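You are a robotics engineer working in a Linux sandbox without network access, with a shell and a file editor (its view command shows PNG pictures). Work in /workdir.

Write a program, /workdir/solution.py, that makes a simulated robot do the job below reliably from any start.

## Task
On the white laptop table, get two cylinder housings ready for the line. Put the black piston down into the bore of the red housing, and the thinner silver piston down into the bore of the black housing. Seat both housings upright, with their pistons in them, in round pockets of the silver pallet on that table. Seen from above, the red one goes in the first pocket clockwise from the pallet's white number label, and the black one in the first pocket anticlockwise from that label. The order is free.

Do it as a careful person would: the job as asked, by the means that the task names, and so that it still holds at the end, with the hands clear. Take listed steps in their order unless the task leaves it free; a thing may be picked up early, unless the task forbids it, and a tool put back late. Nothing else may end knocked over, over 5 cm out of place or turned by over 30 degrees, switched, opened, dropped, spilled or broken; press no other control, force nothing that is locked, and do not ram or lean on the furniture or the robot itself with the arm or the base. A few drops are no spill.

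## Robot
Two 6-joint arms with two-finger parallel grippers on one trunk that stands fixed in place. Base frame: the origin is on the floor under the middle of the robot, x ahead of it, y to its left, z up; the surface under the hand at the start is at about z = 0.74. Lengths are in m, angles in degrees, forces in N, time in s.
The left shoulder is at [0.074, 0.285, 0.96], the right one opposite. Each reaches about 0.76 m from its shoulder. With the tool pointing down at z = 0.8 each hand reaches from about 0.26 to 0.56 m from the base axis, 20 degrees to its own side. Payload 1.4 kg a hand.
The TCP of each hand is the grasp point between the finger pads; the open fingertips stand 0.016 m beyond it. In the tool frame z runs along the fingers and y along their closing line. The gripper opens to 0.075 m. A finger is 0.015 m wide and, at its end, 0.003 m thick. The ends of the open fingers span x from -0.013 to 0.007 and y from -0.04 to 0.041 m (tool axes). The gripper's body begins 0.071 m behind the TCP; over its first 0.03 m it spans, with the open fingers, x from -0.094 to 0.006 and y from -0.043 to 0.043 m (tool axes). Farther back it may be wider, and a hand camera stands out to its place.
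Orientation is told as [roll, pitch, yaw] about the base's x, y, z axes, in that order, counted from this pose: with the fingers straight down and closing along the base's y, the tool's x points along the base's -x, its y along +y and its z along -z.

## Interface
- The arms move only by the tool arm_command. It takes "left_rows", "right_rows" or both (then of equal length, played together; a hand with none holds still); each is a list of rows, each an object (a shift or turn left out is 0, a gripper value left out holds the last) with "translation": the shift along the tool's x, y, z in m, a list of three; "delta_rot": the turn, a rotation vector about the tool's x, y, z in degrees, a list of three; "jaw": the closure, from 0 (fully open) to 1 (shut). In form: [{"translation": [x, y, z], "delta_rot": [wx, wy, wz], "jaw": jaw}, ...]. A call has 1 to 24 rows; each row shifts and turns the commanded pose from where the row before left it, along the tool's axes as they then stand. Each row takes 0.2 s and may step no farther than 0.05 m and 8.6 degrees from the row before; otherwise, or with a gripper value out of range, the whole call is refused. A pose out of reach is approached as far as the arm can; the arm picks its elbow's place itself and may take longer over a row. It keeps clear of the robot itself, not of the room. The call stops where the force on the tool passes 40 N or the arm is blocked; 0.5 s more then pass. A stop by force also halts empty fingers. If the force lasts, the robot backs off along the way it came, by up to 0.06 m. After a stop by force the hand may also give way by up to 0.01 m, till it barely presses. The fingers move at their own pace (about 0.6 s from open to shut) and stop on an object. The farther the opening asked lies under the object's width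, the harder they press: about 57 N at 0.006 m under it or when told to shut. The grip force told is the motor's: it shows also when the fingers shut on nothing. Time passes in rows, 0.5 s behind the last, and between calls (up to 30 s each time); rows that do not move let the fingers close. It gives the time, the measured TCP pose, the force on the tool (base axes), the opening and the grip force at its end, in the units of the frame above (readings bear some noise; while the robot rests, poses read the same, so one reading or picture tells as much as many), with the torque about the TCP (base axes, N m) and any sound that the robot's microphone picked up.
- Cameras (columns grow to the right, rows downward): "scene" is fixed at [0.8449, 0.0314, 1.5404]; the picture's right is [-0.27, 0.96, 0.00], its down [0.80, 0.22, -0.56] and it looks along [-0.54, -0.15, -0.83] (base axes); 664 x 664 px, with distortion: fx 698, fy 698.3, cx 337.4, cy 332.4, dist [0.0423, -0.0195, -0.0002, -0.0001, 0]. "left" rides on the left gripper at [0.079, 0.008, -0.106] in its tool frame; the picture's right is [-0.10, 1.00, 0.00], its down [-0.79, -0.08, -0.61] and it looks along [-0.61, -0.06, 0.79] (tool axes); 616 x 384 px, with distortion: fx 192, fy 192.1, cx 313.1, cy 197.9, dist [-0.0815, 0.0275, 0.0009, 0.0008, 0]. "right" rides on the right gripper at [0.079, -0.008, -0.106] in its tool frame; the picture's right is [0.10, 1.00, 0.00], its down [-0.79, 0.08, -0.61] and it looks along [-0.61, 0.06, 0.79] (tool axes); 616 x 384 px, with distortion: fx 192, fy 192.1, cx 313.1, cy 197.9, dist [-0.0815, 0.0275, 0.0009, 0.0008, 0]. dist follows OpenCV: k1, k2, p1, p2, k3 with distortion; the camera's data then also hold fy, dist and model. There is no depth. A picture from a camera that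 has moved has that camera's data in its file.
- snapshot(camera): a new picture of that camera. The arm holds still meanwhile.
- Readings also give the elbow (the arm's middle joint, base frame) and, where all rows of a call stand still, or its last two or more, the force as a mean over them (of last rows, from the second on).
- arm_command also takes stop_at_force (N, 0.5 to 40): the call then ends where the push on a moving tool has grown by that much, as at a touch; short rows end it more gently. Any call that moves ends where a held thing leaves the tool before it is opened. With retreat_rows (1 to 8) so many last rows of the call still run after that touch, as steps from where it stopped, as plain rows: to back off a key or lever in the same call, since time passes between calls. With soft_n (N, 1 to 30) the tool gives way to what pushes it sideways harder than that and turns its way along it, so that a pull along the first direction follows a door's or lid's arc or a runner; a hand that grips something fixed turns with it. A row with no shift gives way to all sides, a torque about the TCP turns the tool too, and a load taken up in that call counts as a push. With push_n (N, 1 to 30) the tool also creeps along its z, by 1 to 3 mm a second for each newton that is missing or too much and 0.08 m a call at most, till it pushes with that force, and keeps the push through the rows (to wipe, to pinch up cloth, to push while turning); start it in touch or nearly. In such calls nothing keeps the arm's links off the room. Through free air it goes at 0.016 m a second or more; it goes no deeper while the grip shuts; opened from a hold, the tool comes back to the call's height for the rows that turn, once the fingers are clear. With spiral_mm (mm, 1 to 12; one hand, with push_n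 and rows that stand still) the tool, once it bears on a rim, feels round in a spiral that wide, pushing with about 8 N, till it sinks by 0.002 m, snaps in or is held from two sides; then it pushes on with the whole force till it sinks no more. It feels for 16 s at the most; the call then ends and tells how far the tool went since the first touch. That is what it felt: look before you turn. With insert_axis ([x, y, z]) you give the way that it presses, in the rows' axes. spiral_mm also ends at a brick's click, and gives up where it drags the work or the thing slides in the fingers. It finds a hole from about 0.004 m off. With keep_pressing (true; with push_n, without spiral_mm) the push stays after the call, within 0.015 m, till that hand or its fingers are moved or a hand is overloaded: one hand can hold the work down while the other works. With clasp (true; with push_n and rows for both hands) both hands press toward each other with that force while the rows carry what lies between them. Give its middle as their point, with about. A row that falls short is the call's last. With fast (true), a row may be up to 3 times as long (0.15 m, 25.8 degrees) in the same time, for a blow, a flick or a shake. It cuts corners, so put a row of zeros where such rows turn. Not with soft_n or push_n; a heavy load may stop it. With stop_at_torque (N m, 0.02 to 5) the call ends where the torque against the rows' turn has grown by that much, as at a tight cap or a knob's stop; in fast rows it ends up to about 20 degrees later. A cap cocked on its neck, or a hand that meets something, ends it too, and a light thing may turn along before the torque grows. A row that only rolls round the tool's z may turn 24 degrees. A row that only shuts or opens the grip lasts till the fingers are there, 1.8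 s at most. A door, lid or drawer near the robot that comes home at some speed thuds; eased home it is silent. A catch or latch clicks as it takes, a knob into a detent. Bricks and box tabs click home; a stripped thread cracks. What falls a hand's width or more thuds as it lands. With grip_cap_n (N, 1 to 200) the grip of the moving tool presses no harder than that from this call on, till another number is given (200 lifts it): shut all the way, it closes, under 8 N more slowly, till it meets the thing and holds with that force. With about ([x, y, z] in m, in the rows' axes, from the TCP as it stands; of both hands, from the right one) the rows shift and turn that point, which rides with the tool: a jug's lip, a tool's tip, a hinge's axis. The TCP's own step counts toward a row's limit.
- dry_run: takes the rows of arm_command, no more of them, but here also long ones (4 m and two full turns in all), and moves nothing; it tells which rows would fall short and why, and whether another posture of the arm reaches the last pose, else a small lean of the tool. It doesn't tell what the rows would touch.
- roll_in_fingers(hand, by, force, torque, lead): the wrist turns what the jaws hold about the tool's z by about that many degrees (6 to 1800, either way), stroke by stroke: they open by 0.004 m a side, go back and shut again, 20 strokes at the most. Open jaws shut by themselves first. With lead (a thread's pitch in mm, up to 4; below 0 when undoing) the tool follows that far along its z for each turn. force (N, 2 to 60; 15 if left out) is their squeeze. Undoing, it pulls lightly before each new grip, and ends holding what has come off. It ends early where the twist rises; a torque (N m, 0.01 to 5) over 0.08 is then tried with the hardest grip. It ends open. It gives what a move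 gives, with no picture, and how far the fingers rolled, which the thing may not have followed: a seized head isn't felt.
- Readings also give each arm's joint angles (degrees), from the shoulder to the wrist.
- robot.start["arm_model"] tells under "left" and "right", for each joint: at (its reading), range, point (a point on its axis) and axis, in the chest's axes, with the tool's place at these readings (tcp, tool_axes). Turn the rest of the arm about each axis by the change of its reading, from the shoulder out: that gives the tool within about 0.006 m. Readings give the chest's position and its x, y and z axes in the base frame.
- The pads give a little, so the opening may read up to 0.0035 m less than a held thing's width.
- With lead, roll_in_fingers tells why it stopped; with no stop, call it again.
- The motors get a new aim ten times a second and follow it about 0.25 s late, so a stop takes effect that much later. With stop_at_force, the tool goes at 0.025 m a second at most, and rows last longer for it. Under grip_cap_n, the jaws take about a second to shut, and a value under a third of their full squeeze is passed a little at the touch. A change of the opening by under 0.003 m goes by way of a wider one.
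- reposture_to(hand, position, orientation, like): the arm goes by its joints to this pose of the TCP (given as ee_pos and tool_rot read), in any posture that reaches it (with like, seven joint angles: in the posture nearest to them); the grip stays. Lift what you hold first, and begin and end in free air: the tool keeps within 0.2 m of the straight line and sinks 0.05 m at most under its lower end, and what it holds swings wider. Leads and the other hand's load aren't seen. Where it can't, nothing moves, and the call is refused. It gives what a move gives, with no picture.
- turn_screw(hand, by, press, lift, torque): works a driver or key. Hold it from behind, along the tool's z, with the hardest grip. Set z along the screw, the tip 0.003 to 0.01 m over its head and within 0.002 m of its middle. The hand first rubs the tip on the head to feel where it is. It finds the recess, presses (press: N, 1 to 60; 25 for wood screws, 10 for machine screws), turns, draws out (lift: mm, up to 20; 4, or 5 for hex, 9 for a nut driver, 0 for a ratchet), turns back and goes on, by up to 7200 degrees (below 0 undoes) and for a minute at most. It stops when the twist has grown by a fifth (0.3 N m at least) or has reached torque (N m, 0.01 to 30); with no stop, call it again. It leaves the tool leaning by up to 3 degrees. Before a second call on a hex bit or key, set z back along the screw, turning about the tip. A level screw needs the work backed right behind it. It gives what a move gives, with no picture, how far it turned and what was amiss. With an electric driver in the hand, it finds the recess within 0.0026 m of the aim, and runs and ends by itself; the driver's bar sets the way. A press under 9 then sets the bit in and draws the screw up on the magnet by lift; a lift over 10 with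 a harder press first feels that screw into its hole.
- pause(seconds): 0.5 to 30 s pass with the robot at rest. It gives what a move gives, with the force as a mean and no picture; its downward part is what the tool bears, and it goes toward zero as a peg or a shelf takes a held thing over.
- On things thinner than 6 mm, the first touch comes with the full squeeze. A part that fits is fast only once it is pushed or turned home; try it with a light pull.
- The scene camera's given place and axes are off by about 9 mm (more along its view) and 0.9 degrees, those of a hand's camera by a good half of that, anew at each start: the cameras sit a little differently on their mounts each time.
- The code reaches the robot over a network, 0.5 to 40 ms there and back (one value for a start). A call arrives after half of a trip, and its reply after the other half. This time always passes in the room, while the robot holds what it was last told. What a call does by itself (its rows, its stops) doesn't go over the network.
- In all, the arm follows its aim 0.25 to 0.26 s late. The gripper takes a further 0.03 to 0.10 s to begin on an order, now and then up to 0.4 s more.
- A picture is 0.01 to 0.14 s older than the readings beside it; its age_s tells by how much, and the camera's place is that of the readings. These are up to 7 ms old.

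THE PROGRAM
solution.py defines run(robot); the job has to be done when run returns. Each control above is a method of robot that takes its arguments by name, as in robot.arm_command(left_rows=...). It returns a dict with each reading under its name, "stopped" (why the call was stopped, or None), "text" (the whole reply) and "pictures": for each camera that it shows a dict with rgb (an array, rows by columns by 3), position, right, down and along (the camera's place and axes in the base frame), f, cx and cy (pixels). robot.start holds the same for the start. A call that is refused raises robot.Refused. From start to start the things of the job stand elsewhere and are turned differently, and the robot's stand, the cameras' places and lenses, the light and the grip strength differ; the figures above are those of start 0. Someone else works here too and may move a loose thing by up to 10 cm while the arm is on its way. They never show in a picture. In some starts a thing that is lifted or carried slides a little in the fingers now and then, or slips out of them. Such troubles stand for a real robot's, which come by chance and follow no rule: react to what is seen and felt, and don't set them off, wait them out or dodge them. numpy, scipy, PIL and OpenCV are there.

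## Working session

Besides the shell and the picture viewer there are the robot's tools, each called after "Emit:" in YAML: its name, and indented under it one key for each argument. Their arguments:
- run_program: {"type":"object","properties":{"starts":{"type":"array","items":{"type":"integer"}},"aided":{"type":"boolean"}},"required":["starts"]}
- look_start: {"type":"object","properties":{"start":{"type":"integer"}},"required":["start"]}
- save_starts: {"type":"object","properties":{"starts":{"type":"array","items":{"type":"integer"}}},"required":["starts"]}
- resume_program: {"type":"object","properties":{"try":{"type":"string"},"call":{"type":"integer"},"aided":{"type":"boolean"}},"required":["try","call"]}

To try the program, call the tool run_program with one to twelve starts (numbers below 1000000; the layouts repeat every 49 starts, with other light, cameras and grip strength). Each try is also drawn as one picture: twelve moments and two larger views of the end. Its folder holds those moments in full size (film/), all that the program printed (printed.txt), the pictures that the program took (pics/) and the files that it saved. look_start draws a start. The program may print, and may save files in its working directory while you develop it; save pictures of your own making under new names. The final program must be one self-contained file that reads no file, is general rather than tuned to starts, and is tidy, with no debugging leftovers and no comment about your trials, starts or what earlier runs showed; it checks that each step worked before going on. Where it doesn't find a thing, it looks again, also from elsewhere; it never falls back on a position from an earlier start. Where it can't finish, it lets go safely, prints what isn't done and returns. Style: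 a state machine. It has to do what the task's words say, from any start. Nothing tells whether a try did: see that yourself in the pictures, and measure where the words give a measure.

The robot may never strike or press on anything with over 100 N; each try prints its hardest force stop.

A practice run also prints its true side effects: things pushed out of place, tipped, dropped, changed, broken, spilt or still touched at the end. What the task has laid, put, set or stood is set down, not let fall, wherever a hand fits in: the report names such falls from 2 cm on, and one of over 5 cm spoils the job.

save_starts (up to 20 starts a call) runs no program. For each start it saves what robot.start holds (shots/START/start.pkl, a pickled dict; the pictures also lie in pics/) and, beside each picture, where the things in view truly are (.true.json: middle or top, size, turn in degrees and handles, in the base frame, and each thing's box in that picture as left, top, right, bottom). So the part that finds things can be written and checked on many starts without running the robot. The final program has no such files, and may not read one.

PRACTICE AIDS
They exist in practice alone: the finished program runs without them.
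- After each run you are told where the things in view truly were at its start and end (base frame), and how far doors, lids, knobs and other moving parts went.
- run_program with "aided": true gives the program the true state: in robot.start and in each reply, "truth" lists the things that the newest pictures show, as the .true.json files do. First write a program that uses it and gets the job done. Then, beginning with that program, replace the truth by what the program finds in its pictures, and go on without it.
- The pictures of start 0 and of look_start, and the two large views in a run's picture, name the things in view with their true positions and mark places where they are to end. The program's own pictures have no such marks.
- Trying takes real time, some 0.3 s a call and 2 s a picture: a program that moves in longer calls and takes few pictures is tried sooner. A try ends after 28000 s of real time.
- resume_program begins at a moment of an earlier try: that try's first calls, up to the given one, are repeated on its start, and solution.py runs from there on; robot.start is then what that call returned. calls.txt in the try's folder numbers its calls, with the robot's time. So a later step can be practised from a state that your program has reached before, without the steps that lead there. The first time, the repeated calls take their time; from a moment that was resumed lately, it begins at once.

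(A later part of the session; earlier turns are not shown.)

```bash
cd /workdir/dev; cat src/70_job.py
```

```text
# ---------------------------------------------------------------- the job

JOB = (RED_HOUSING, BLACK_HOUSING, BLACK_PISTON, SILVER_PISTON)
PARKED = np.array([30, -25, 95, 70, 0, 0]) * DEG
# The distance, lean and roll of each look at the pallet.
CALIBRATION_LOOKS = ((0.27, 0, 0), (0.21, 25, 30), (0.17, 5, -20), (0.24, 35, -30), (0.2, -10, 40), (0.3, 15, 0))
# Places in the cell's frame; the views of them together cover the table.
LOOKOUTS = np.array([[110, 80], [-20, -70], [300, 40], [120, 300], [310, 260], [260, -200], [-120, 330]]) * MM
SEEK = {FAR: 25 * MM, NEAR: 8 * MM, AT_PART: 4 * MM}                 # how far around a part is sought from each stop
HOVER = np.array([0, 20 * MM, 0])
# Where a part's foot is when it has landed well: least and most ahead, most above.
LANDED = {"housing": (-16 * MM, 0, 6.5 * MM), "piston": (-11 * MM, -1 * MM, 2.5 * MM)}
IN_BORE = -4 * MM                                                    # how far a piston's foot must sink from there
AT_FAR_WALL = {1: 2 * MM, -1: -1.5 * MM}                             # how far ahead it then reads, going out or in
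INSPECTIONS = ((20, 0), (40, 0), (20, 45), (20, -45))                # lean, and bearing aside
IN_PLANE = (SWING, WRIST_YAW, ROLL)                                  # the joints that rest during a slide
VISITS_A_PART = {"search": 24, "examine": 10, "grip": 8, "recover": 8, None: 16}
MOST_STATES = 600
TROUBLES = (Interrupted, ValueError, cv2.error)                      # a move cut short, or a fit that breaks down


class Job:
    """The state machine: each state is a method that returns the next state, or None at the end."""

    def __init__(self, robot):
        self.robot, self.world = robot, World()
        self.arms = [Arm(robot, side) for side in ("right", "left")]
        self.scene_pose = None
        self.part = self.grasp = self.hold = self.step = None
        self.visits, self.outlooks = Counter(), Counter()
        self.examined, self.confirmed, self.given_up = {}, set(), set()
        self.way_out = []
        self.margin = 20 * MM

    def run(self):
        state = self.survey
        for _ in range(MOST_STATES):
            name = state.__name__
            self.visits[name, self.part] += 1
            too_often = self.visits[name, self.part] > VISITS_A_PART.get(name, VISITS_A_PART[None])
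            if too_often and self.part not in self.given_up:
                state = self.give_up
            try:
                state = state()
            except TROUBLES as reason:
                print(f"{name}: {reason}")
                state = self.recover
            if state is None:
                break
        self.finish()

    # ------------------------------------------------------------ means that the states share

    @property
    def planner(self):
        return Planner(self.arm, self.world)

    @property
    def observer(self):
        return Observer(self.arm, self.world)

    @property
    def load(self):
        return np.zeros((0, 4)) if self.hold is None else load_spheres(self.part, self.hold)

    @property
    def held(self):
        return [] if self.hold is None else [(self.part, self.arm.tool @ self.hold)]

    @property
    def detour(self):
        """What it costs to set the part down for a new grip; more with each time."""
        return DETOUR_COST * (1 + self.visits["put_aside", self.part])

    @property
    def progress(self):
        """How far ahead of and above its hole the held part's foot is."""
        return self.step.progress((self.arm.tool @ self.hold)[:3, 3], self.planner.entry(self.part))

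    def has_part(self):
        return -4.5 * MM < self.arm.width - self.part.grip_width < 3 * MM

    @property
    def well_known(self):
        """Whether this arm has examined the part where it now stands."""
        return self.examined.get(self.part) is self.arm

    def go(self, goal):
        """Travel to a posture round all that is in the way; if the arm is stopped, the way out leads a little back."""
        arm = self.arm
        postures = self.planner.way(goal, self.margin if arm.calibrated else 45 * MM, self.load)
        if postures is None:
            arm.stopped_at.append(goal)
            raise Interrupted("no clear way")
        try:
            arm.travel(postures, 0.6)
        except Interrupted:
            reached = length(postures - arm.joints).argmin()
            self.way_out = [tool_pose(arm.base, posture) for posture in postures[:reached][::-1][:2]]
            raise

    def go_to_see(self, place, distance, lean, roll=0.0, side=0.0):
        """Take the hand's camera to where it sees a place; whether there is such a posture."""
        margin = self.margin if self.arm.calibrated else 45 * MM
        posture = self.planner.viewpoint(place, distance, lean, roll, side, margin, self.load)
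        if posture is not None:
            self.go(posture)
        return posture is not None

    def withdraw(self):
        """Take the hand back out the way it came in."""
        while self.way_out:
            self.arm.move(self.way_out.pop(0), 0.4)

    def back_off(self):
        """Withdraw the hand, and move it a little up, or up and in toward the shoulder, if it is more at ease there."""
        arm = self.arm
        self.withdraw()
        inward, up = np.array([(0, 0), (0, 20), (12, 20), (25, 20), (25, 0)]).T * MM
        tools = shifted(arm.tool, np.outer(up, Z) - np.outer(inward, heading(arm.joints[SWING])))
        costs = self.planner.strain(solve_joints(arm.base, tools), arm.width, (self.margin,) * 2, load=self.load)
        arm.move(tools[np.argmin(costs + 40 * inward)], in_air=False)
        arm.anchor()

    def park(self):
        self.go(parked(self.arm) + self.arm.offsets[:6])

    def change_to(self, arm):
        if arm is not self.arm:
            self.park()
            self.arm = arm

    def scene_view(self):
        picture = self.robot.snapshot(camera="scene")["pictures"]["scene"]
        return View(picture, camera_pose(picture) if self.scene_pose is None else self.scene_pose)

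    def next_outlook(self, thing, place):
        """One more view in which to seek a thing, each time from somewhere else.

        With it come the middle and half the size of the square to search, and the least merit of a find.
        """
        rounds, number = divmod(self.outlooks[thing], 3 + len(LOOKOUTS))
        self.outlooks[thing] += 1
        if number == 2 or (number < 2 and place is None):
            self.park()
            return self.scene_view(), carry(self.world.cell, Cell.work_middle), 0.45, POSSIBLE
        if number > 2:
            place = carry(self.world.cell, [*LOOKOUTS[number - 3], 0.01])
        if number > 0:
            usable = [arm for arm in self.arms if arm is self.arm or (arm.calibrated and self.hold is None)]
            self.change_to(min(usable, key=lambda arm: length(place - arm.base) + 0.1 * (arm is not self.arm)))
            self.go_to_see(place, 0.22, (10 + 15 * rounds) * DEG)
        return self.arm.look().without(self.held), place, 0.14, LIKELY if rounds else SURE

    def slide_tool(self, step):
        """The tool's pose for a step of the slide, but not so deep that the fingertips enter the hole."""
        ahead, up, share = step
        deepest = max(finger_height(self.hold) - 2 * MM, 7.5 * MM)
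        return self.step.tool(self.hold, self.planner.entry(self.part), (ahead, max(up, -deepest), share))

    def press(self, steps, pace):
        """Play steps of the slide; the progress that it has then made."""
        self.arm.travel([self.arm.posture(self.slide_tool(step)) for step in steps], pace, IN_PLANE, in_air=False)
        return self.progress

    def leave(self, state):
        """Lift the held part well clear of its hole before going on to a state."""
        self.arm.rise(max(30 * MM - self.progress[1], 5 * MM))
        return state

    def let_go(self, pose, opening):
        """Open the fingers, note where the part is left and lift the hand off it."""
        for _ in range(4):
            self.arm.set_opening(opening)
            if self.arm.width > opening - 0.8 * MM or opening != RELEASE["piston"]:
                break
            self.arm.set_opening(0)         # the fingertips are in the bore and would lift the housing
            self.arm.rise(4 * MM)
        self.world.parts[self.part], self.hold = pose, None
        self.confirmed.clear()
        self.arm.rise(35 * MM)

    # ------------------------------------------------------------ the states

    def survey(self):
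        """Draw both arms back, then find the furniture, the pallet and the parts in the scene camera's picture."""
        for arm in self.arms:
            arm.travel([parked(arm)], 0.8, in_air=False)
            arm.anchor()
        view = self.scene_view()
        fit = search_cell(view)
        if fit.support < 0.28:
            return self.survey
        middle = fit.pose @ frame(Cell.work_middle)
        self.world.cell = levelled(middle, TABLE_Z) @ frame(-Cell.work_middle)
        self.scene_pose = view.pose = levelled(middle, TABLE_Z) @ inverse(middle) @ view.pose
        centre = carry(self.world.cell, Cell.work_middle)
        fit = search_pallet(view, centre, 0.4)
        if fit.support > PALLET_SUPPORT:
            self.world.move_pallet(fit.pose)
        for part in PARTS:
            discover(view, self.world, part, centre, 0.4, POSSIBLE)
        return self.choose

    def choose(self):
        """Take up the next part that can be taken: the housings first, the farther pocket before the nearer."""
        world = self.world
        if world.pallet is None:
            return self.find_pallet
        waiting = [part for part in JOB if part not in world.placed | self.given_up
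                   and (part.kind == "housing" or world.housing_for[part] in world.placed)]
        waiting.sort(key=lambda part: (part.kind, -length(world.seat(part)[:2, 3] - self.arm.base[:2])))
        unchecked = [part for part in JOB[::-1] if part in world.placed - self.confirmed - self.given_up
                     and world.housing_for.get(part, part) in world.placed]
        if not waiting:
            self.part = unchecked[0] if unchecked else None
            return self.inspect if unchecked else None
        for part in waiting:
            self.part = part
            state = self.plan_grasp() if part in world.parts else self.search
            if state:
                break
        return (state or self.search) if self.arm.calibrated else self.calibrate

    def plan_grasp(self):
        """Plan the grasp, with the other arm if that does much better; the state that follows, if there is one."""
        other, = (arm for arm in self.arms if arm is not self.arm)
        self.grasp = self.planner.grasp(self.part, self.detour, bent_too=self.well_known)
        if self.grasp.cost > 4:
            last_hope = self.grasp.cost == np.inf and self.well_known
            grasp = Planner(other, self.world).grasp(self.part, self.detour, bent_too=last_hope)
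            if grasp.cost + 2 < self.grasp.cost:
                self.change_to(other)
                self.grasp = grasp
        lying = self.part.kind == "housing" and abs(self.world.parts[self.part][2, 2]) < 0.7
        end_in_doubt = lying and self.part not in self.world.ends_told and self.visits["examine", self.part] < 4
        if end_in_doubt or (self.grasp.cost > HARD_GRASP and not self.well_known):
            return self.examine
        return self.approach if np.isfinite(self.grasp.cost) else None

    def calibrate(self):
        """Learn how the camera sits on the hand from the fingers, and the joints' offsets from views of the pallet."""
        arm, pallet, mounted, looks = self.arm, self.world.pallet, False, 0
        arm.set_opening(FULL_OPEN)
        for distance, lean, roll in CALIBRATION_LOOKS:
            if not self.go_to_see(pallet[:3, 3], distance, lean * DEG, roll * DEG):
                continue
            view = arm.look()
            mounted = mounted or arm.find_mount(view)
            fit = search_pallet(view.without(self.world.on_pallet().items()), pallet[:3, 3], 0.06)
            if mounted and fit.support > PALLET_SUPPORT:
                arm.correct(view, fit, pallet, WHOLE_POSE, PALLET_NOISE)
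                looks += 1
            if looks == 3:
                arm.keep_calibration()
                return self.choose
        self.outlooks[Pallet] = 2
        return self.find_pallet

    def find_pallet(self):
        """Look once more for the pallet, which is not where it was thought to be."""
        pallet = self.world.pallet
        self.outlooks[Pallet] = max(self.outlooks[Pallet], 1)
        view, centre, half, _ = self.next_outlook(Pallet, None if pallet is None else pallet[:3, 3])
        fit = search_pallet(view, centre, half)
        if fit.support < PALLET_SUPPORT:
            return self.find_pallet
        self.world.move_pallet(fit.pose)
        self.outlooks[Pallet] = 0
        if self.hold is None:
            return self.choose
        return self.carry if self.visits["find_pallet", self.part] % 3 else self.put_aside

    def search(self):
        """Look once more for a part that is not where it was thought to be."""
        self.examined.pop(self.part, None)
        if self.outlooks[self.part] == 3 + len(LOOKOUTS):
            self.world.false_finds[self.part].clear()
        pose = self.world.parts.get(self.part)
        view, centre, half, least = self.next_outlook(self.part, None if pose is None else self.part.middle(pose))
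        return self.choose if discover(view, self.world, self.part, centre, half, least) else self.search

    def missed(self):
        """Note that the part is not where it was thought to be, and draw back to search for it."""
        self.world.false_finds[self.part].append(self.part.middle(self.world.parts[self.part]))
        self.withdraw()
        return self.search

    def failed(self):
        """Note that the grasp has failed and draw back to examine the part; if it keeps failing, to search anew."""
        failures = self.world.failed_grips[self.part]
        failures.append(self.grasp.axes)
        self.withdraw()
        return self.examine if len(failures) % 4 else self.missed()

    def examine(self):
        """Look at a part that is hard to take, and at what stands round it; at a lying one, along its axis."""
        part, pose = self.part, self.world.parts[self.part]
        middle, lying = part.middle(pose), abs(pose[2, 2]) < 0.7
        along = (bearing(pose[:3, 2]) - bearing(middle - self.arm.base) + 90 * DEG) % np.pi - 90 * DEG
        lean = min(28 + 7 * self.visits["examine", part], 50) if lying else 10
        self.go_to_see(middle, 0.18, lean * DEG, side=lying * along)
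        view = self.arm.look()
        if not self.observer.part(view, part, SEEK[FAR], anew=True):
            return self.missed()
        self.observer.neighbours(view, part)
        self.observer.laptop(view)
        self.examined[part] = self.arm
        return self.choose

    def approach(self):
        """Bring the open fingers round the part, looking at it again from each stop."""
        arm, part, parts = self.arm, self.part, self.world.parts
        planned = parts[part]
        arm.set_opening(OPENING[part.kind])
        self.go(arm.posture(self.grasp.tool(part, planned, FAR)))
        for stop, half in SEEK.items():
            if stop != FAR:
                self.way_out = [self.grasp.tool(part, parts[part], earlier) for earlier in reversed(range(stop))]
                arm.move(self.grasp.tool(part, parts[part], stop))
            view = arm.look()
            seen = self.observer.part(view, part, half, stop == FAR, PLACE if self.well_known else HEIGHT)
            if seen is False and stop == FAR and not self.well_known:
                return self.missed()
            trusted = self.well_known and self.visits["examine", part] >= 3
            if not (seen or trusted or (seen is None and stop != FAR)):
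                return self.failed()
            if stop == FAR:
                self.observer.neighbours(view, part)
                if not self.planner.still_suits(self.grasp, part, planned):
                    self.examined.pop(part, None)
                    return self.choose
                arm.home_in(self.grasp.tool(part, parts[part], FAR), (4 if self.well_known else 8) * MM)
        arm.home_in(self.grasp.tool(part, parts[part]), 2.5 * MM)
        return self.grip

    def grip(self):
        """Close the fingers; their opening tells whether they have the part."""
        arm, part = self.arm, self.part
        self.examined.pop(part, None)
        self.world.handled.add(part)
        arm.set_opening(0)
        if not self.has_part():
            arm.set_opening(OPENING[part.kind])
            return self.failed()
        self.hold = squared_up(part, inverse(arm.tool) @ self.world.parts.pop(part))
        self.outlooks[part] = 0
        return self.lift

    def lift(self):
        self.withdraw()
        self.hold = self.observer.hold(self.arm.look(), self.part, self.hold)
        return self.carry

    def carry(self):
        """Take the part to just over its place, if it can be slid in as it is held."""
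        if not self.has_part():
            return self.recover
        self.step = self.planner.onward(self.part, self.hold, self.detour)
        if not isinstance(self.step, Slide):
            return self.put_aside
        self.go(self.arm.posture(self.slide_tool(SLIDES[self.part.kind][0] + HOVER)))
        return self.align

    def align(self):
        """Come down to the start of the slide, looking at the held part and at its hole in the same pictures."""
        arm, part, first = self.arm, self.part, SLIDES[self.part.kind][0]
        for step in (first + HOVER, first):
            before = self.slide_tool(step)
            arm.home_in(before, 4 * MM)
            if not self.has_part():
                return self.recover
            view = arm.look()
            self.hold = self.observer.hold(view, part, self.hold)
            if not self.observer.pallet(view, self.held):
                return self.leave(self.find_pallet)
            if part.kind == "piston" and not self.observer.housing(view, self.world.housing_for[part], self.held):
                self.world.placed.discard(self.world.housing_for[part])
                return self.leave(self.put_aside)
            change = twist_between(before, self.slide_tool(step))
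            if length(change[:3]) > 10 * MM or length(change[3:]) > 7 * DEG:
                return self.leave(self.carry)
        arm.home_in(self.slide_tool(first), 3 * MM)
        arm.nudge(self.hold[:3, 3], self.planner.entry(part), heading(self.step.plane + 90 * DEG))
        return self.land

    def land(self):
        """Lower the tilted part till it bears on the near rim of its hole."""
        least, most, highest = LANDED[self.part.kind]
        for deeper in (0, 3 * MM, 6 * MM):
            ahead, above = self.press([SLIDES[self.part.kind][1] - [0, deeper, 0]], 0.1)
            if above < highest:
                return self.slide if least < ahead < most or above < highest - 3.5 * MM else self.leave(self.align)
        return self.leave(self.align)

    def slide(self):
        """Slide the part into its hole, set it straight and let go; of a piston, only if it has sunk into the bore."""
        part = self.part
        *_, middle, far_wall, home = SLIDES[part.kind]
        inside = IN_BORE + np.clip(self.progress[1], -3 * MM, 0)
        for farther in np.outer([0, 4 * MM, 8 * MM], X):
            ahead, above = self.press([far_wall + farther] if farther.any() else [middle, far_wall], 0.06)
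            if above < inside or ahead > AT_FAR_WALL[np.sign(self.step.tilt)]:
                break
        lowest = min(above, self.press([home + farther], 0.2)[1])
        if not self.has_part():
            return self.recover
        if part.kind == "piston" and lowest > inside:
            return self.leave(self.align if self.visits["slide", part] % 3 else self.put_aside)
        self.let_go(self.world.seat(part), RELEASE[part.kind])
        return self.inspect

    def inspect(self):
        """Look at the part's pocket: the housing must be down in it, and the piston down in the housing."""
        world, part = self.world, self.part
        housing = world.housing_for.get(part, part)
        world.placed.add(part)
        seating, piston_down = 0, part == housing
        for lean, side in INSPECTIONS:
            self.go_to_see(carry(world.seat(housing), 0.5 * housing.height * Z), 0.15, lean * DEG, side=side * DEG)
            view = self.arm.look()
            if not self.observer.pallet(view):
                return self.find_pallet
            score, elsewhere = self.observer.seating(view, housing)
            seating += score
            facing = right_way_up(view, housing, world.seat(housing))
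            if part == housing and score > 0 and facing is not None and facing[2, 2] < 0:
                seating, elsewhere = -1, facing
            if seating > 0.25 and self.observer.housing(view, housing):
                piston_down = piston_down or self.observer.piston_seated(view, part)
                if piston_down:
                    self.confirmed |= {part, housing}
                    return self.choose
            if seating < -0.7:
                break
        astray = part if seating > 0.25 else housing
        print(f"the {astray} is not seated")
        world.placed.discard(astray)
        if astray != part:
            world.parts.pop(part, None)
        if astray == housing and elsewhere is not None:
            world.parts[housing] = elsewhere
            return self.choose
        self.part = astray
        return self.search

    def put_aside(self):
        """Set the held part down on the table, where it can be gripped anew."""
        arm, part = self.arm, self.part
        down = self.planner.set_down(part, self.hold)
        if down is None:
            raise Interrupted("no room on the table")
        tool = down.pose @ inverse(self.hold)
        self.go(arm.posture(shifted(tool, 40 * MM * Z)))
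        arm.move(shifted(tool, 20 * MM * Z))
        arm.move(shifted(tool, -5 * MM * Z), 0.12, in_air=False)
        axis = Z if tilt_of(down.pose) < 45 * DEG else down.pose[:3, 2]
        self.let_go(part.resting(part.middle(down.pose), axis, TABLE_Z), OPENING[part.kind])
        return self.choose

    def recover(self):
        """After a move that ended early: see whether the part is still held, draw back and keep farther off things."""
        arm, part = self.arm, self.part
        if self.world.cell is None:
            return self.survey
        with contextlib.suppress(Interrupted):
            arm.anchor()
        if self.hold is not None and not self.has_part():
            print(f"the {part} has slipped out")
            place = part.middle(arm.tool @ self.hold)
            self.world.parts[part], self.hold = part.resting(place, Z, self.world.floor_at(place) or TABLE_Z), None
            self.confirmed.clear()
            self.back_off()
            return self.search
        if self.hold is None and self.way_out and part in JOB:
            arm.set_opening(OPENING[part.kind])
        self.margin = min(self.margin + 5 * MM, 35 * MM)
        self.back_off()
        return self.choose if self.hold is None else self.carry

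    def give_up(self):
        """Leave the part, on the table if it is in the hand, and go on with the others."""
        self.given_up.add(self.part)
        if self.world.pallet is None or self.part is None:
            return None
        return self.choose if self.hold is None else self.put_aside

    def finish(self):
        """Let go of what is still held, draw the arm back and say what is not done."""
        for action in [self.put_aside] * (self.hold is not None) + [self.park] * (self.world.cell is not None):
            try:
                action()
            except TROUBLES as reason:
                print(f"{action.__name__}: {reason}")
        for part in JOB:
            if part not in self.world.placed:
                print(f"Not done: the {part} is not in its place.")
        if self.world.placed.issuperset(JOB):
            print("Done: both housings are in their pockets, each with its piston.")


def parked(arm):
    return PARKED * [np.sign(arm.shoulder[1]), 1, 1, 1, 1, 1]


def run(robot):
    Job(robot).run()
```

```bash
cd /workdir/dev; cat src/60_plan.py
```

```text
# ---------------------------------------------------------------- planning
# A hold is the pose of a held part in the tool frame. The pads keep the part's axis in their plane, so a
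# hold has one angle, its lean: how far the fingers lean from the vertical when the part is upright.

OPENING = {"housing": 56 * MM, "piston": 24 * MM}
RELEASE = {"housing": 56 * MM, "piston": 12 * MM}                   # wider, fingers in a bore would grip it from inside
FINGERTIP_Z = 16 * MM
FAR, NEAR, AT_PART = range(3)                                       # the stops on the way to a grasp
STAND_OFFS = np.array([60, 28, 0]) * MM

# Spheres (x, y, z, radius in mm) that fill a finger, with y counted outward from its pad, and the hand.
FINGER_SPHERES = np.array(
    [(x, size, z, size) for xs, z, size in (((-1, 5), 14.5, 1.7), ((-7, -1, 4.5), 8, 2.3), ((-16, -6, 4), 0, 2.8),
                                            ((-25, -11, 3), -11, 4), ((-35, -16, 2), -24, 5.5), ((-49, -24, 0), -39, 8),
                                            ((-84, -62, -32, -2), -57, 11)) for x in xs]) * MM
HAND_SPHERES = np.array(
    [(x, y, -77, 11) for x in (-83, -63, -43, -23, -3) for y in (-33, -11, 11, 33) if abs(y) > 20 or abs(x + 43) > 30]
    + [(x, y, z, 3) for x in (-91, 4) for y in (-40, 40) for z in (-73, -84)]
    + [(-44, 0, z, 31) for z in (-105, -130)] + [(-80, 0, -96, 17)] + [(x, 0, -124, 7) for x in range(0, 75, 15)]) * MM
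CAMERA_SPHERE = np.array([0, 0, -18, 19]) * MM

# A part goes into its hole tilted: it lands short of the hole and slides toward its low edge till that edge
# finds the far wall. Each step gives its foot's place ahead of and above the pocket's floor or the bore's mouth,
# and the share of the tilt. From the landing on they aim beyond what the part can reach, so the soft arm presses.
SLIDES = {"housing": np.array([(-7, 14, 1), (-7, 1, 1), (0, -1, 1), (7, -2, 1), (3, -5, 0)]) * [MM, MM, 1],
          "piston": np.array([(-6, 10, 1), (-6, -3, 1), (1, -6, 1), (4, -10, 1), (0.5, -10, 0.35)]) * [MM, MM, 1]}
SLIDE_TILTS = {"housing": {8: 0, -8: 8}, "piston": {20: 0, 12: 0.3, 28: 0.3, -14: 1.5}}       # degrees: cost
SKEWS = {"housing": np.radians([0, 8]), "piston": np.radians([0, 8, 16, 25, 35, 45])}
CLEAR_OF_DISC = np.radians([-80, 125])                              # at other leans the pads meet a piston's disc first
DETOUR_COST = 6.0
# The ranges of a bent grasp: the tool's azimuth, lean and roll; where the pads meet the part, across and from their
# tips; the slant of the first draw back; and the shift and the turn of the second.
BENT_GRASP = np.r_[np.radians([(-200, 200), (0, 75), (-200, 200)]), np.array([(-7, 3), (3, 6)]) * MM,
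                   np.radians([(-80, 80)]), np.array([(-70, 70), (-70, 70), (0, 70)]) * MM, np.radians([(-25, 25)] * 3)]
HARD_GRASP, HOPELESS_GRASP = 6.0, 60.0                              # costs
# The open fingers straddle the top of the laptop's lid. The far pad draws it forward and the near fingertip pushes
# it back: for each way, the point of the tool and the point of the lid that touch.
LID_TOUCHES = {-1: np.array([(0, 37.5, -6), (0, 246, 7)]) * MM, 1: np.array([(0, -37.5, 16), (0, 228, -5)]) * MM}


def skew_cost(part, skew):
    return (skew / (12 * DEG if part.kind == "piston" else 9 * DEG)) ** 2


def lean_of(axes_in_tool):
    return np.arctan2(-axes_in_tool[..., 0], -axes_in_tool[..., 2])


def hold_with(origin, lean):
    return frame(origin, tool_axes(0, lean, 0).T)


def squared_up(part, hold):
    """The hold as the closed pads make it: centred between them, with the part's axis in their plane."""
    turned = hold_with(np.zeros(3), lean_of(hold[:3, 2]))
    return shifted(turned, carry(hold, part.grip_point) * [1, 0, 1] - carry(turned, part.grip_point))


def finger_height(hold):
    """How far the fingertips stay above the foot of a held part."""
    return carry(inverse(hold), Fingers.corners)[:, 2].min()


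def load_spheres(part, hold):
    """Spheres that fill a held part, in the tool frame."""
    size = 4 * MM
    around = (part.radius - size) * heading(np.arange(8) * 45 * DEG)
    levels = (size,) if part.kind == "piston" else (size, part.height - size)
    points = np.vstack([around + z * Z for z in levels])
    return np.c_[carry(hold, points), np.full(len(points), size)]


@dataclass
class Grasp:
    cost: float
    stops: np.ndarray           # poses of the tool on the way in, counted from the part's grip point

    @property
    def axes(self):
        return self.stops[..., AT_PART, :3, :3]

    def tool(self, part, pose, stop=AT_PART):
        return shifted(self.stops[..., stop, :, :], carry(pose, part.grip_point))


@dataclass
class Slide:
    cost: float
    spin: float                 # bearing of the hand
    plane: float                # bearing of the plane in which the arm bends
    tilt: float

    def tool(self, hold, target, step):
        ahead, up, share = step
        origin = target + np.asarray(np.sign(self.tilt) * ahead)[..., None] * heading(self.plane) + up * Z
        axes = turns(Z, self.plane) @ turns(Y, share * self.tilt) @ turns(Z, self.spin - self.plane)
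        return frame(origin, axes) @ inverse(hold)

    def progress(self, foot, target):
        """How far a part's foot is ahead of and above the target."""
        return np.sign(self.tilt) * (foot - target) @ heading(self.plane), (foot - target)[2]


@dataclass
class SetDown:
    cost: float
    pose: np.ndarray            # of the part as it touches the table


@dataclass
class Stroke:
    axes: np.ndarray            # of the tool in the cell's frame, while the lid is upright
    on_tool: np.ndarray
    on_lid: np.ndarray

    def tool(self, cell, angle, clear=0.0):
        """The tool's pose for an angle of the lid, with which it turns a little; `clear` draws it back."""
        axes = turns(X, 0.3 * (angle - 90 * DEG)) @ self.axes
        touch = carry(Laptop(angle).lid, self.on_lid)
        return cell @ frame(touch - np.einsum("...ij,...j", axes, self.on_tool + clear * Z), axes)

    def angle(self, cell, tool):
        """The angle of the lid if the finger bears on it."""
        touch = carry(inverse(cell) @ tool, self.on_tool) - Laptop.hinge
        return bearing(touch[1:]) - bearing(self.on_lid[1:])


class Planner:
    """Chooses poses and ways for one arm that keep clear of all that the world holds."""

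    def __init__(self, arm, world):
        self.arm, self.world = arm, world

    def strain(self, postures, opening, margins, without=(), load=np.zeros((0, 4)), near_lid=False):
        """Cost of postures for coming near things and joint limits; infinite where they touch or are out of reach.

        `margins` are the gaps wished for at the fingers with their load, and at the rest of the arm.
        """
        costs = joint_strain(postures - self.arm.offsets[:6])
        for stop in self.arm.stopped_at:
            costs += 4 * np.nan_to_num(np.exp(-0.5 * (length(postures - stop) / (8 * DEG)) ** 2))
        valid = np.isfinite(costs)
        links = link_frames(self.arm.base, postures[valid])
        fingers = [(FINGER_SPHERES + [0, opening / 2, 0, 0]) * [1, side, 1, 1] for side in (-1, 1)]
        camera = np.r_[carry(self.arm.mount, CAMERA_SPHERE[:3]), CAMERA_SPHERE[3]]
        forearm = [(x, 0, FOREARM[2], 0.048) for x in np.linspace(0, FOREARM[0], 5)]
        wrist = [(0, 0, 0, 0.046)] + [(WRIST_LINK, 0, z, 0.036) for z in (0, 0.03, 0.058)]
        groups = [(links[-1], np.vstack([*fingers, load]), margins[0]),
                  (links[-1], np.vstack([HAND_SPHERES, camera]), margins[1]),
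                  (links[2], np.array(forearm), margins[1]), (links[3], np.array(wrist), margins[1])]
        solids = [TABLE, *self.world.obstacles(without)] + [self.world.lid_zone()] * (not near_lid)
        lack = np.zeros((len(solids), valid.sum()))
        for (origins, axes), spheres, wished in groups:
            middle = spheres[:, :3].mean(0)
            size = (length(spheres[:, :3] - middle) + spheres[:, 3]).max()
            for solid, worst in zip(solids, lack):
                near = solid.distance(origins + axes @ middle) < size + wished
                gaps = solid.distance(origins[near, None] + spheres[:, :3] @ axes[near].swapaxes(1, 2)) - spheres[:, 3]
                worst[near] = np.maximum(worst[near], 1 - gaps.min(1) / wished)
        costs[valid] += np.sum(3 * lack ** 2 + 30 * (lack - 0.7).clip(0) + 1000 * (lack - 1).clip(0), 0)
        return costs

    def close_strain(self, tools, opening, most=25, **options):
        """The strain of tool poses for work close to things, with a preference for a straight wrist."""
        postures = solve_joints(self.arm.base, tools)
        costs = self.strain(postures, opening, (8 * MM, 20 * MM), **options)
        costs += np.nan_to_num(0.5 * postures[..., WRIST_YAW] ** 2 + 0.15 * postures[..., ROLL] ** 2)
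        return np.where(costs < most, costs, np.inf)

    def way(self, goal, margin, load=np.zeros((0, 4))):
        """Postures from here to a goal: the straight way in joint angles, raised or drawn in where it must be."""
        arm = self.arm
        line = np.array([arm.joints, *arm.rows_to(arm.joints, goal, 0.55), goal])
        rises = np.array([0, 10, 20, 32, 46, 62, 80, 100, 125, 155, 190, 230]) * MM
        pulls = np.array([0, 20, 45, 80, 125]) * MM
        shifts = rises[:, None, None] * Z - pulls[:, None] * heading(line[:, SWING])[:, None, None]
        tools = shifted(tool_pose(arm.base, line)[:, None, None], shifts)
        postures = solve_joints(arm.base, tools)
        postures[:, 0, 0] = line
        costs = self.strain(postures, arm.width, (margin, margin + 10 * MM), load=load)
        costs[[0, -1], 0, 0] = 0
        nodes, edges = np.arange(costs.size).reshape(costs.shape), []
        for step in itertools.product((0, 1), (-1, 0, 1), (-1, 0, 1)):
            here, there = (tuple(slice(max(sign * d, 0), n + min(sign * d, 0)) for d, n in zip(step, costs.shape))
                           for sign in (-1, 1))
            distance = length(tools[there][..., :3, 3] - tools[here][..., :3, 3]) + 0.01
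            weight = distance * (1 + costs[here] + costs[there])
            edges.append(np.stack([weight, nodes[here], nodes[there]]).reshape(3, -1))
        weights, starts, ends = np.hstack(edges)[:, np.isfinite(np.hstack(edges)[0])]
        graph = sparse.csr_matrix((weights, (starts.astype(int), ends.astype(int))), (costs.size,) * 2)
        before, route = dijkstra(graph, indices=0, return_predecessors=True)[1], [nodes[-1, 0, 0]]
        while route[-1] > 0:
            route.append(before[route[-1]])
        if route[-1] < 0 or costs.flat[route].max() > max(60, 1.2 * costs[1, 0, 0]):
            return None
        return list(postures.reshape(-1, 6)[route[-2::-1]])

    def viewpoint(self, target, distance, lean, roll, side, margin, load):
        """A posture from which the hand's camera sees a place from about this distance, or None.

        `side` is how far the hand is wished to point aside from the line from the shoulder to the place.
        """
        arm = self.arm
        rolls = [0] if len(load) else span(60 * DEG, 30 * DEG)
        aside, leans, rolled, farther = grid(span(90 * DEG, 15 * DEG), np.arange(-20, 51, 5) * DEG, rolls,
                                             [1, 1.2, 1.5, 1.9]).T
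        axes = tool_axes(bearing(target - arm.base) + aside, leans, roll + rolled)
        sights = (axes @ unit(np.array([-0.33, 0, 1]))) * distance * farther[:, None]
        postures = solve_joints(arm.base, frame(target - sights - axes @ arm.mount[:3, 3], axes))
        costs = self.strain(postures, arm.width, (margin, margin), load=load)
        costs += (aside - side) ** 2 + 3 * (leans - lean) ** 2 + 3 * rolled ** 2 + 2 * (farther - 1)
        costs += 12 * screened(self.world.obstacles(), target - sights, target)
        return postures[costs.argmin()] if costs.min() < 16 else None

    def slide(self, part, hold):
        """The best way to slide a part that is held so into its place, or None."""
        target = self.entry(part)
        aside, tilts = grid(span(100 * DEG, 10 * DEG), list(SLIDE_TILTS[part.kind])).T
        spins = bearing(target - self.arm.base) + aside
        upright = solve_joints(self.arm.base, frame(target, turns(Z, spins)) @ inverse(hold), stretch=True)
        planes = np.nan_to_num(upright[:, SWING])
        slides, steps = Slide(0, spins, planes, tilts * DEG), SLIDES[part.kind]
        sunk = steps[-1] * [0, part.kind == "piston", 1]
        without = [part, self.world.housing_for.get(part)]
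        costs = np.max([self.close_strain(slides.tool(hold, target, step), OPENING[part.kind], without=without)
                        for step in (steps[0] + [0, 0.02, 0], steps[0], steps[0] + [0.015, -0.009, 0], sunk)], 0)
        lean = lean_of(hold[:3, 2]) - tilts * DEG
        costs += [SLIDE_TILTS[part.kind][tilt] for tilt in tilts] + 2 * (lean - 15 * DEG) ** 2 + 0.5 * aside ** 2
        costs += (min(lean_of(hold[:3, 2]) / DEG + 8, 0) / 6) ** 2      # the camera would look along the part's axis
        best = costs.argmin()
        return Slide(costs[best], spins[best], planes[best], tilts[best] * DEG) if np.isfinite(costs[best]) else None

    def entry(self, part):
        """The place from which the steps of a part's slide are counted."""
        seat = self.world.seat(part)[:3, 3]
        return seat if part.kind == "housing" else seat + (RED_HOUSING.height - BORE_FLOOR) * Z

    def free_spots(self, part):
        """A few places on the table, well within reach, where a part can be set down and taken again."""
        spots = carry(self.world.cell, grid(np.arange(0.06, 0.35, 0.02), np.arange(-0.06, 0.39, 0.02), [0.005]))
        gaps = np.min([solid.distance(spots) for solid in self.world.obstacles([part])], 0) - part.radius
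        costs = 30 * (0.05 - gaps).clip(0) + 6 * np.abs(length((spots - self.arm.base)[:, :2]) - 0.41)
        chosen = []
        for spot in spots[np.argsort(costs)][np.sort(costs) < 1.5]:
            if all(length(spot - other) > 0.07 for other in chosen):
                chosen.append(spot)
        return chosen[:4]

    def set_down(self, part, hold):
        """The best way to put a held part on the table: so that it comes to stand upright, or else on its side."""
        lying = part.lying_tilt
        options = [(tilt * DEG, (tilt / 20) ** 2) for tilt in range(-30, 31, 10)]
        options += [(-lying, DETOUR_COST), (lying, DETOUR_COST)]
        poses, costs = [], []
        for rank, spot in enumerate(self.free_spots(part)):
            for (tilt, cost), aside in itertools.product(options, span(150 * DEG, 30 * DEG)):
                axes = turn((bearing(spot - self.arm.base) + aside) * Z) @ turn(tilt * Y)
                poses.append(frame(part.resting(spot, axes[:, 2], TABLE_Z)[:3, 3], axes))
                costs.append(cost + 0.1 * rank + (abs(tilt) == lying) * abs(np.cos(aside)))
        if not poses:
            return None
        tools = np.array(poses) @ inverse(hold)
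        costs += np.max([self.close_strain(shifted(tools, up * Z), OPENING[part.kind], without=[part])
                         for up in (0, 0.04)], 0)
        return SetDown(costs.min(), poses[costs.argmin()]) if np.isfinite(costs.min()) else None

    def stroke(self, goal):
        """The best way to swing the laptop's lid to an angle, or None."""
        start = self.world.laptop.angle
        way = np.sign(goal - start)
        along, leans, sides = grid(np.arange(-330, -20, 20) * MM, np.arange(15, 46, 3) * DEG, [-1, 1]).T
        on_tool, on_lid = LID_TOUCHES[way]
        strokes = Stroke(tool_axes(-90 * DEG, leans, sides * 90 * DEG), on_tool + np.outer(sides - 1, on_tool * Y),
                         on_lid + np.outer(along, X))
        tools = [strokes.tool(self.world.cell, angle, clear)
                 for angle in np.linspace(start - way * 4 * DEG, goal, 5) for clear in (0, 60 * MM)]
        costs = self.close_strain(np.array(tools), FULL_OPEN, without=[Screen], near_lid=True).max(0) + 10 * leans ** 2
        best = costs.argmin()
        if np.isfinite(costs[best]):
            return Stroke(strokes.axes[best], strokes.on_tool[best], strokes.on_lid[best])
        return None

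    def blindness(self, tools, place, opening):
        """For each pose of the tool, the share of a small thing at a place that the hand's camera would not see."""
        in_tool = (ball(place, 8 * MM) - tools[:, None, :3, 3]) @ tools[:, :3, :3]
        behind_things = screened(self.world.obstacles(), (tools @ self.arm.mount)[:, :3, 3], place)
        return np.maximum(behind_things, 1 - self.arm.would_show(in_tool, opening).mean(-1))

    def grasp_costs(self, part, grasps, most=25):
        """What each of an array of grasps costs at the part, on the way in, for a poor view and for being skew."""
        pose, opening = self.world.parts[part], OPENING[part.kind]
        strain = functools.partial(self.close_strain, most=most, without=[part], near_lid=True)
        costs = strain(grasps.tool(part, pose), opening)
        if part.kind == "piston":
            costs[np.digitize(lean_of(pose[:3, 2] @ grasps.axes), CLEAR_OF_DISC) != 1] = np.inf
        left = np.isfinite(costs)
        if left.any():
            far, near, at_part = (grasps.tool(part, pose, stop)[left] for stop in (FAR, NEAR, AT_PART))
            way_in = np.array([between(at_part, near, 0.5), *(between(near, far, third / 3) for third in range(3))])
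            costs[left] = (np.maximum(costs[left], strain(at_part, part.grip_width))
                           + 0.7 * strain(way_in, opening).max(0) + 0.3 * strain(far, opening, near_lid=False)
                           + 1.5 * self.blindness(near, part.middle(pose), opening)
                           + 12 * self.blindness(far, part.middle(pose), opening))
        for failed in self.world.failed_grips[part]:
            costs += 1.5 * np.exp(4 * (np.sum(grasps.axes * failed, (1, 2)) - 3))
        return costs + skew_cost(part, np.arcsin(grasps.axes[:, :, 1] @ pose[:3, 2]))

    def grasps(self, part, skew):
        """For each lean at which a part can be taken, the best straight grasp whose closing line is so skew to it."""
        pose, found = self.world.parts[part], {}
        aside, leans, skews = grid(span(175 * DEG, 7 * DEG), span(145 * DEG, 5 * DEG), sorted({-skew, skew})).T
        spins = bearing(pose[:3, 3] - self.arm.base) + aside
        axes = upright_to(pose[:3, 2]) @ turns(Z, spins) @ turns(X, skews) @ tool_axes(0, leans, 0)
        downward = axes[:, 2, 2] < -0.45
        axes, leans = axes[downward, None], leans[downward]
        for (bite, shallow), slant in itertools.product(((6 * MM, 0), (3 * MM, 1.5)), (0, 3)):
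            away = unit(Z - slant * axes[..., 2] - axes[..., 1] * axes[..., 2:, 1])
            stops = frame(STAND_OFFS[:, None] * away - axes[..., 2] * (FINGERTIP_Z - bite), axes)
            costs = self.grasp_costs(part, Grasp(0, stops)) + shallow + 0.07 * slant
            for index in np.flatnonzero(np.isfinite(costs)):
                if leans[index] not in found or costs[index] < found[leans[index]].cost:
                    found[leans[index]] = Grasp(costs[index], stops[index])
        return sorted(found.values(), key=lambda grasp: grasp.cost)

    def bent_grasps(self, part, choices):
        """The grasps and bent ways in that rows of choices, within BENT_GRASP, stand for; each with its cost."""
        azimuth, lean, roll, off_middle, bite, slant = choices[:, :6].T
        axes = tool_axes(azimuth, lean, roll)
        at_part = frame(-off_middle[:, None] * axes[..., 0] - (FINGERTIP_Z - bite)[:, None] * axes[..., 2], axes)
        near = shifted(at_part, -STAND_OFFS[NEAR] * (axes @ turns(Y, slant))[..., 2])
        grasps = Grasp(0, np.stack([twisted(near, choices[:, 6:]), near, at_part], 1))
        costs = self.grasp_costs(part, grasps, np.inf)
        costs += 0.5 * (6 * MM - bite) / MM + (off_middle / (4 * MM)) ** 2 + np.sum(choices[:, 9:] ** 2, 1) / 0.3
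        return replace(grasps, cost=costs)

    def bent_grasp(self, part, seed):
        """A grasp for a narrow place, found by scattering tries ever more closely round the best ones so far."""
        random, (low, high) = np.random.default_rng(seed), BENT_GRASP.T
        choices = random.uniform(low, high, (40000, len(low)))
        for spread in np.geomspace(0.15, 0.01, 30):
            grasps = self.bent_grasps(part, choices)
            order = np.argsort(grasps.cost)[:25]
            steps = random.normal(0, spread, (500, len(low))) * (high - low) * (random.random((500, len(low))) < 0.35)
            choices = np.r_[choices[order], (random.choice(choices[order], 500) + steps).clip(low, high)]
        return Grasp(grasps.cost[order[0]], grasps.stops[order[0]])

    def onward(self, part, hold, detour):
        """The better of sliding a held part into its place and setting it down for a new grip, or None."""
        slide = self.slide(part, hold)
        if slide and slide.cost < detour:
            return slide
        down = self.set_down(part, hold)
        steps = [slide, down and replace(down, cost=down.cost + detour)]
        return min(filter(None, steps), key=lambda step: step.cost, default=None)

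    def with_onward(self, part, grasp, detour):
        """The grasp with the cost of the best putting down that it allows added to its own."""
        pose = self.world.parts[part]
        step = self.onward(part, squared_up(part, inverse(grasp.tool(part, pose)) @ pose), detour)
        return replace(grasp, cost=grasp.cost + (step.cost if step else np.inf))

    def grasp(self, part, detour, bent_too):
        """The grasp that is best together with the putting down that it allows; of infinite cost if none will do."""
        best, by_cost = Grasp(np.inf, None), operator.attrgetter("cost")
        for skew in SKEWS[part.kind]:
            for grasp in self.grasps(part, skew) if skew_cost(part, skew) + 1 < best.cost else []:
                if grasp.cost < best.cost:
                    best = min(best, self.with_onward(part, grasp, detour), key=by_cost)
        if bent_too and best.cost > HARD_GRASP + detour:
            grasp = min((self.bent_grasp(part, seed) for seed in range(3)), key=by_cost)
            if grasp.cost < HOPELESS_GRASP:
                best = min(best, self.with_onward(part, grasp, detour), key=by_cost)
        return best

    def still_suits(self, grasp, part, planned):
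        """Whether a grasp that was planned for one pose of a part will do for the pose that it has now."""
        pose = self.world.parts[part]
        if length(pose[:3, 3] - planned[:3, 3]) > 20 * MM or angle_between(pose[:3, 2], planned[:3, 2]) > 6 * DEG:
            return False
        return self.grasp_costs(part, replace(grasp, stops=grasp.stops[None]), np.inf)[0] < grasp.cost + 3
```

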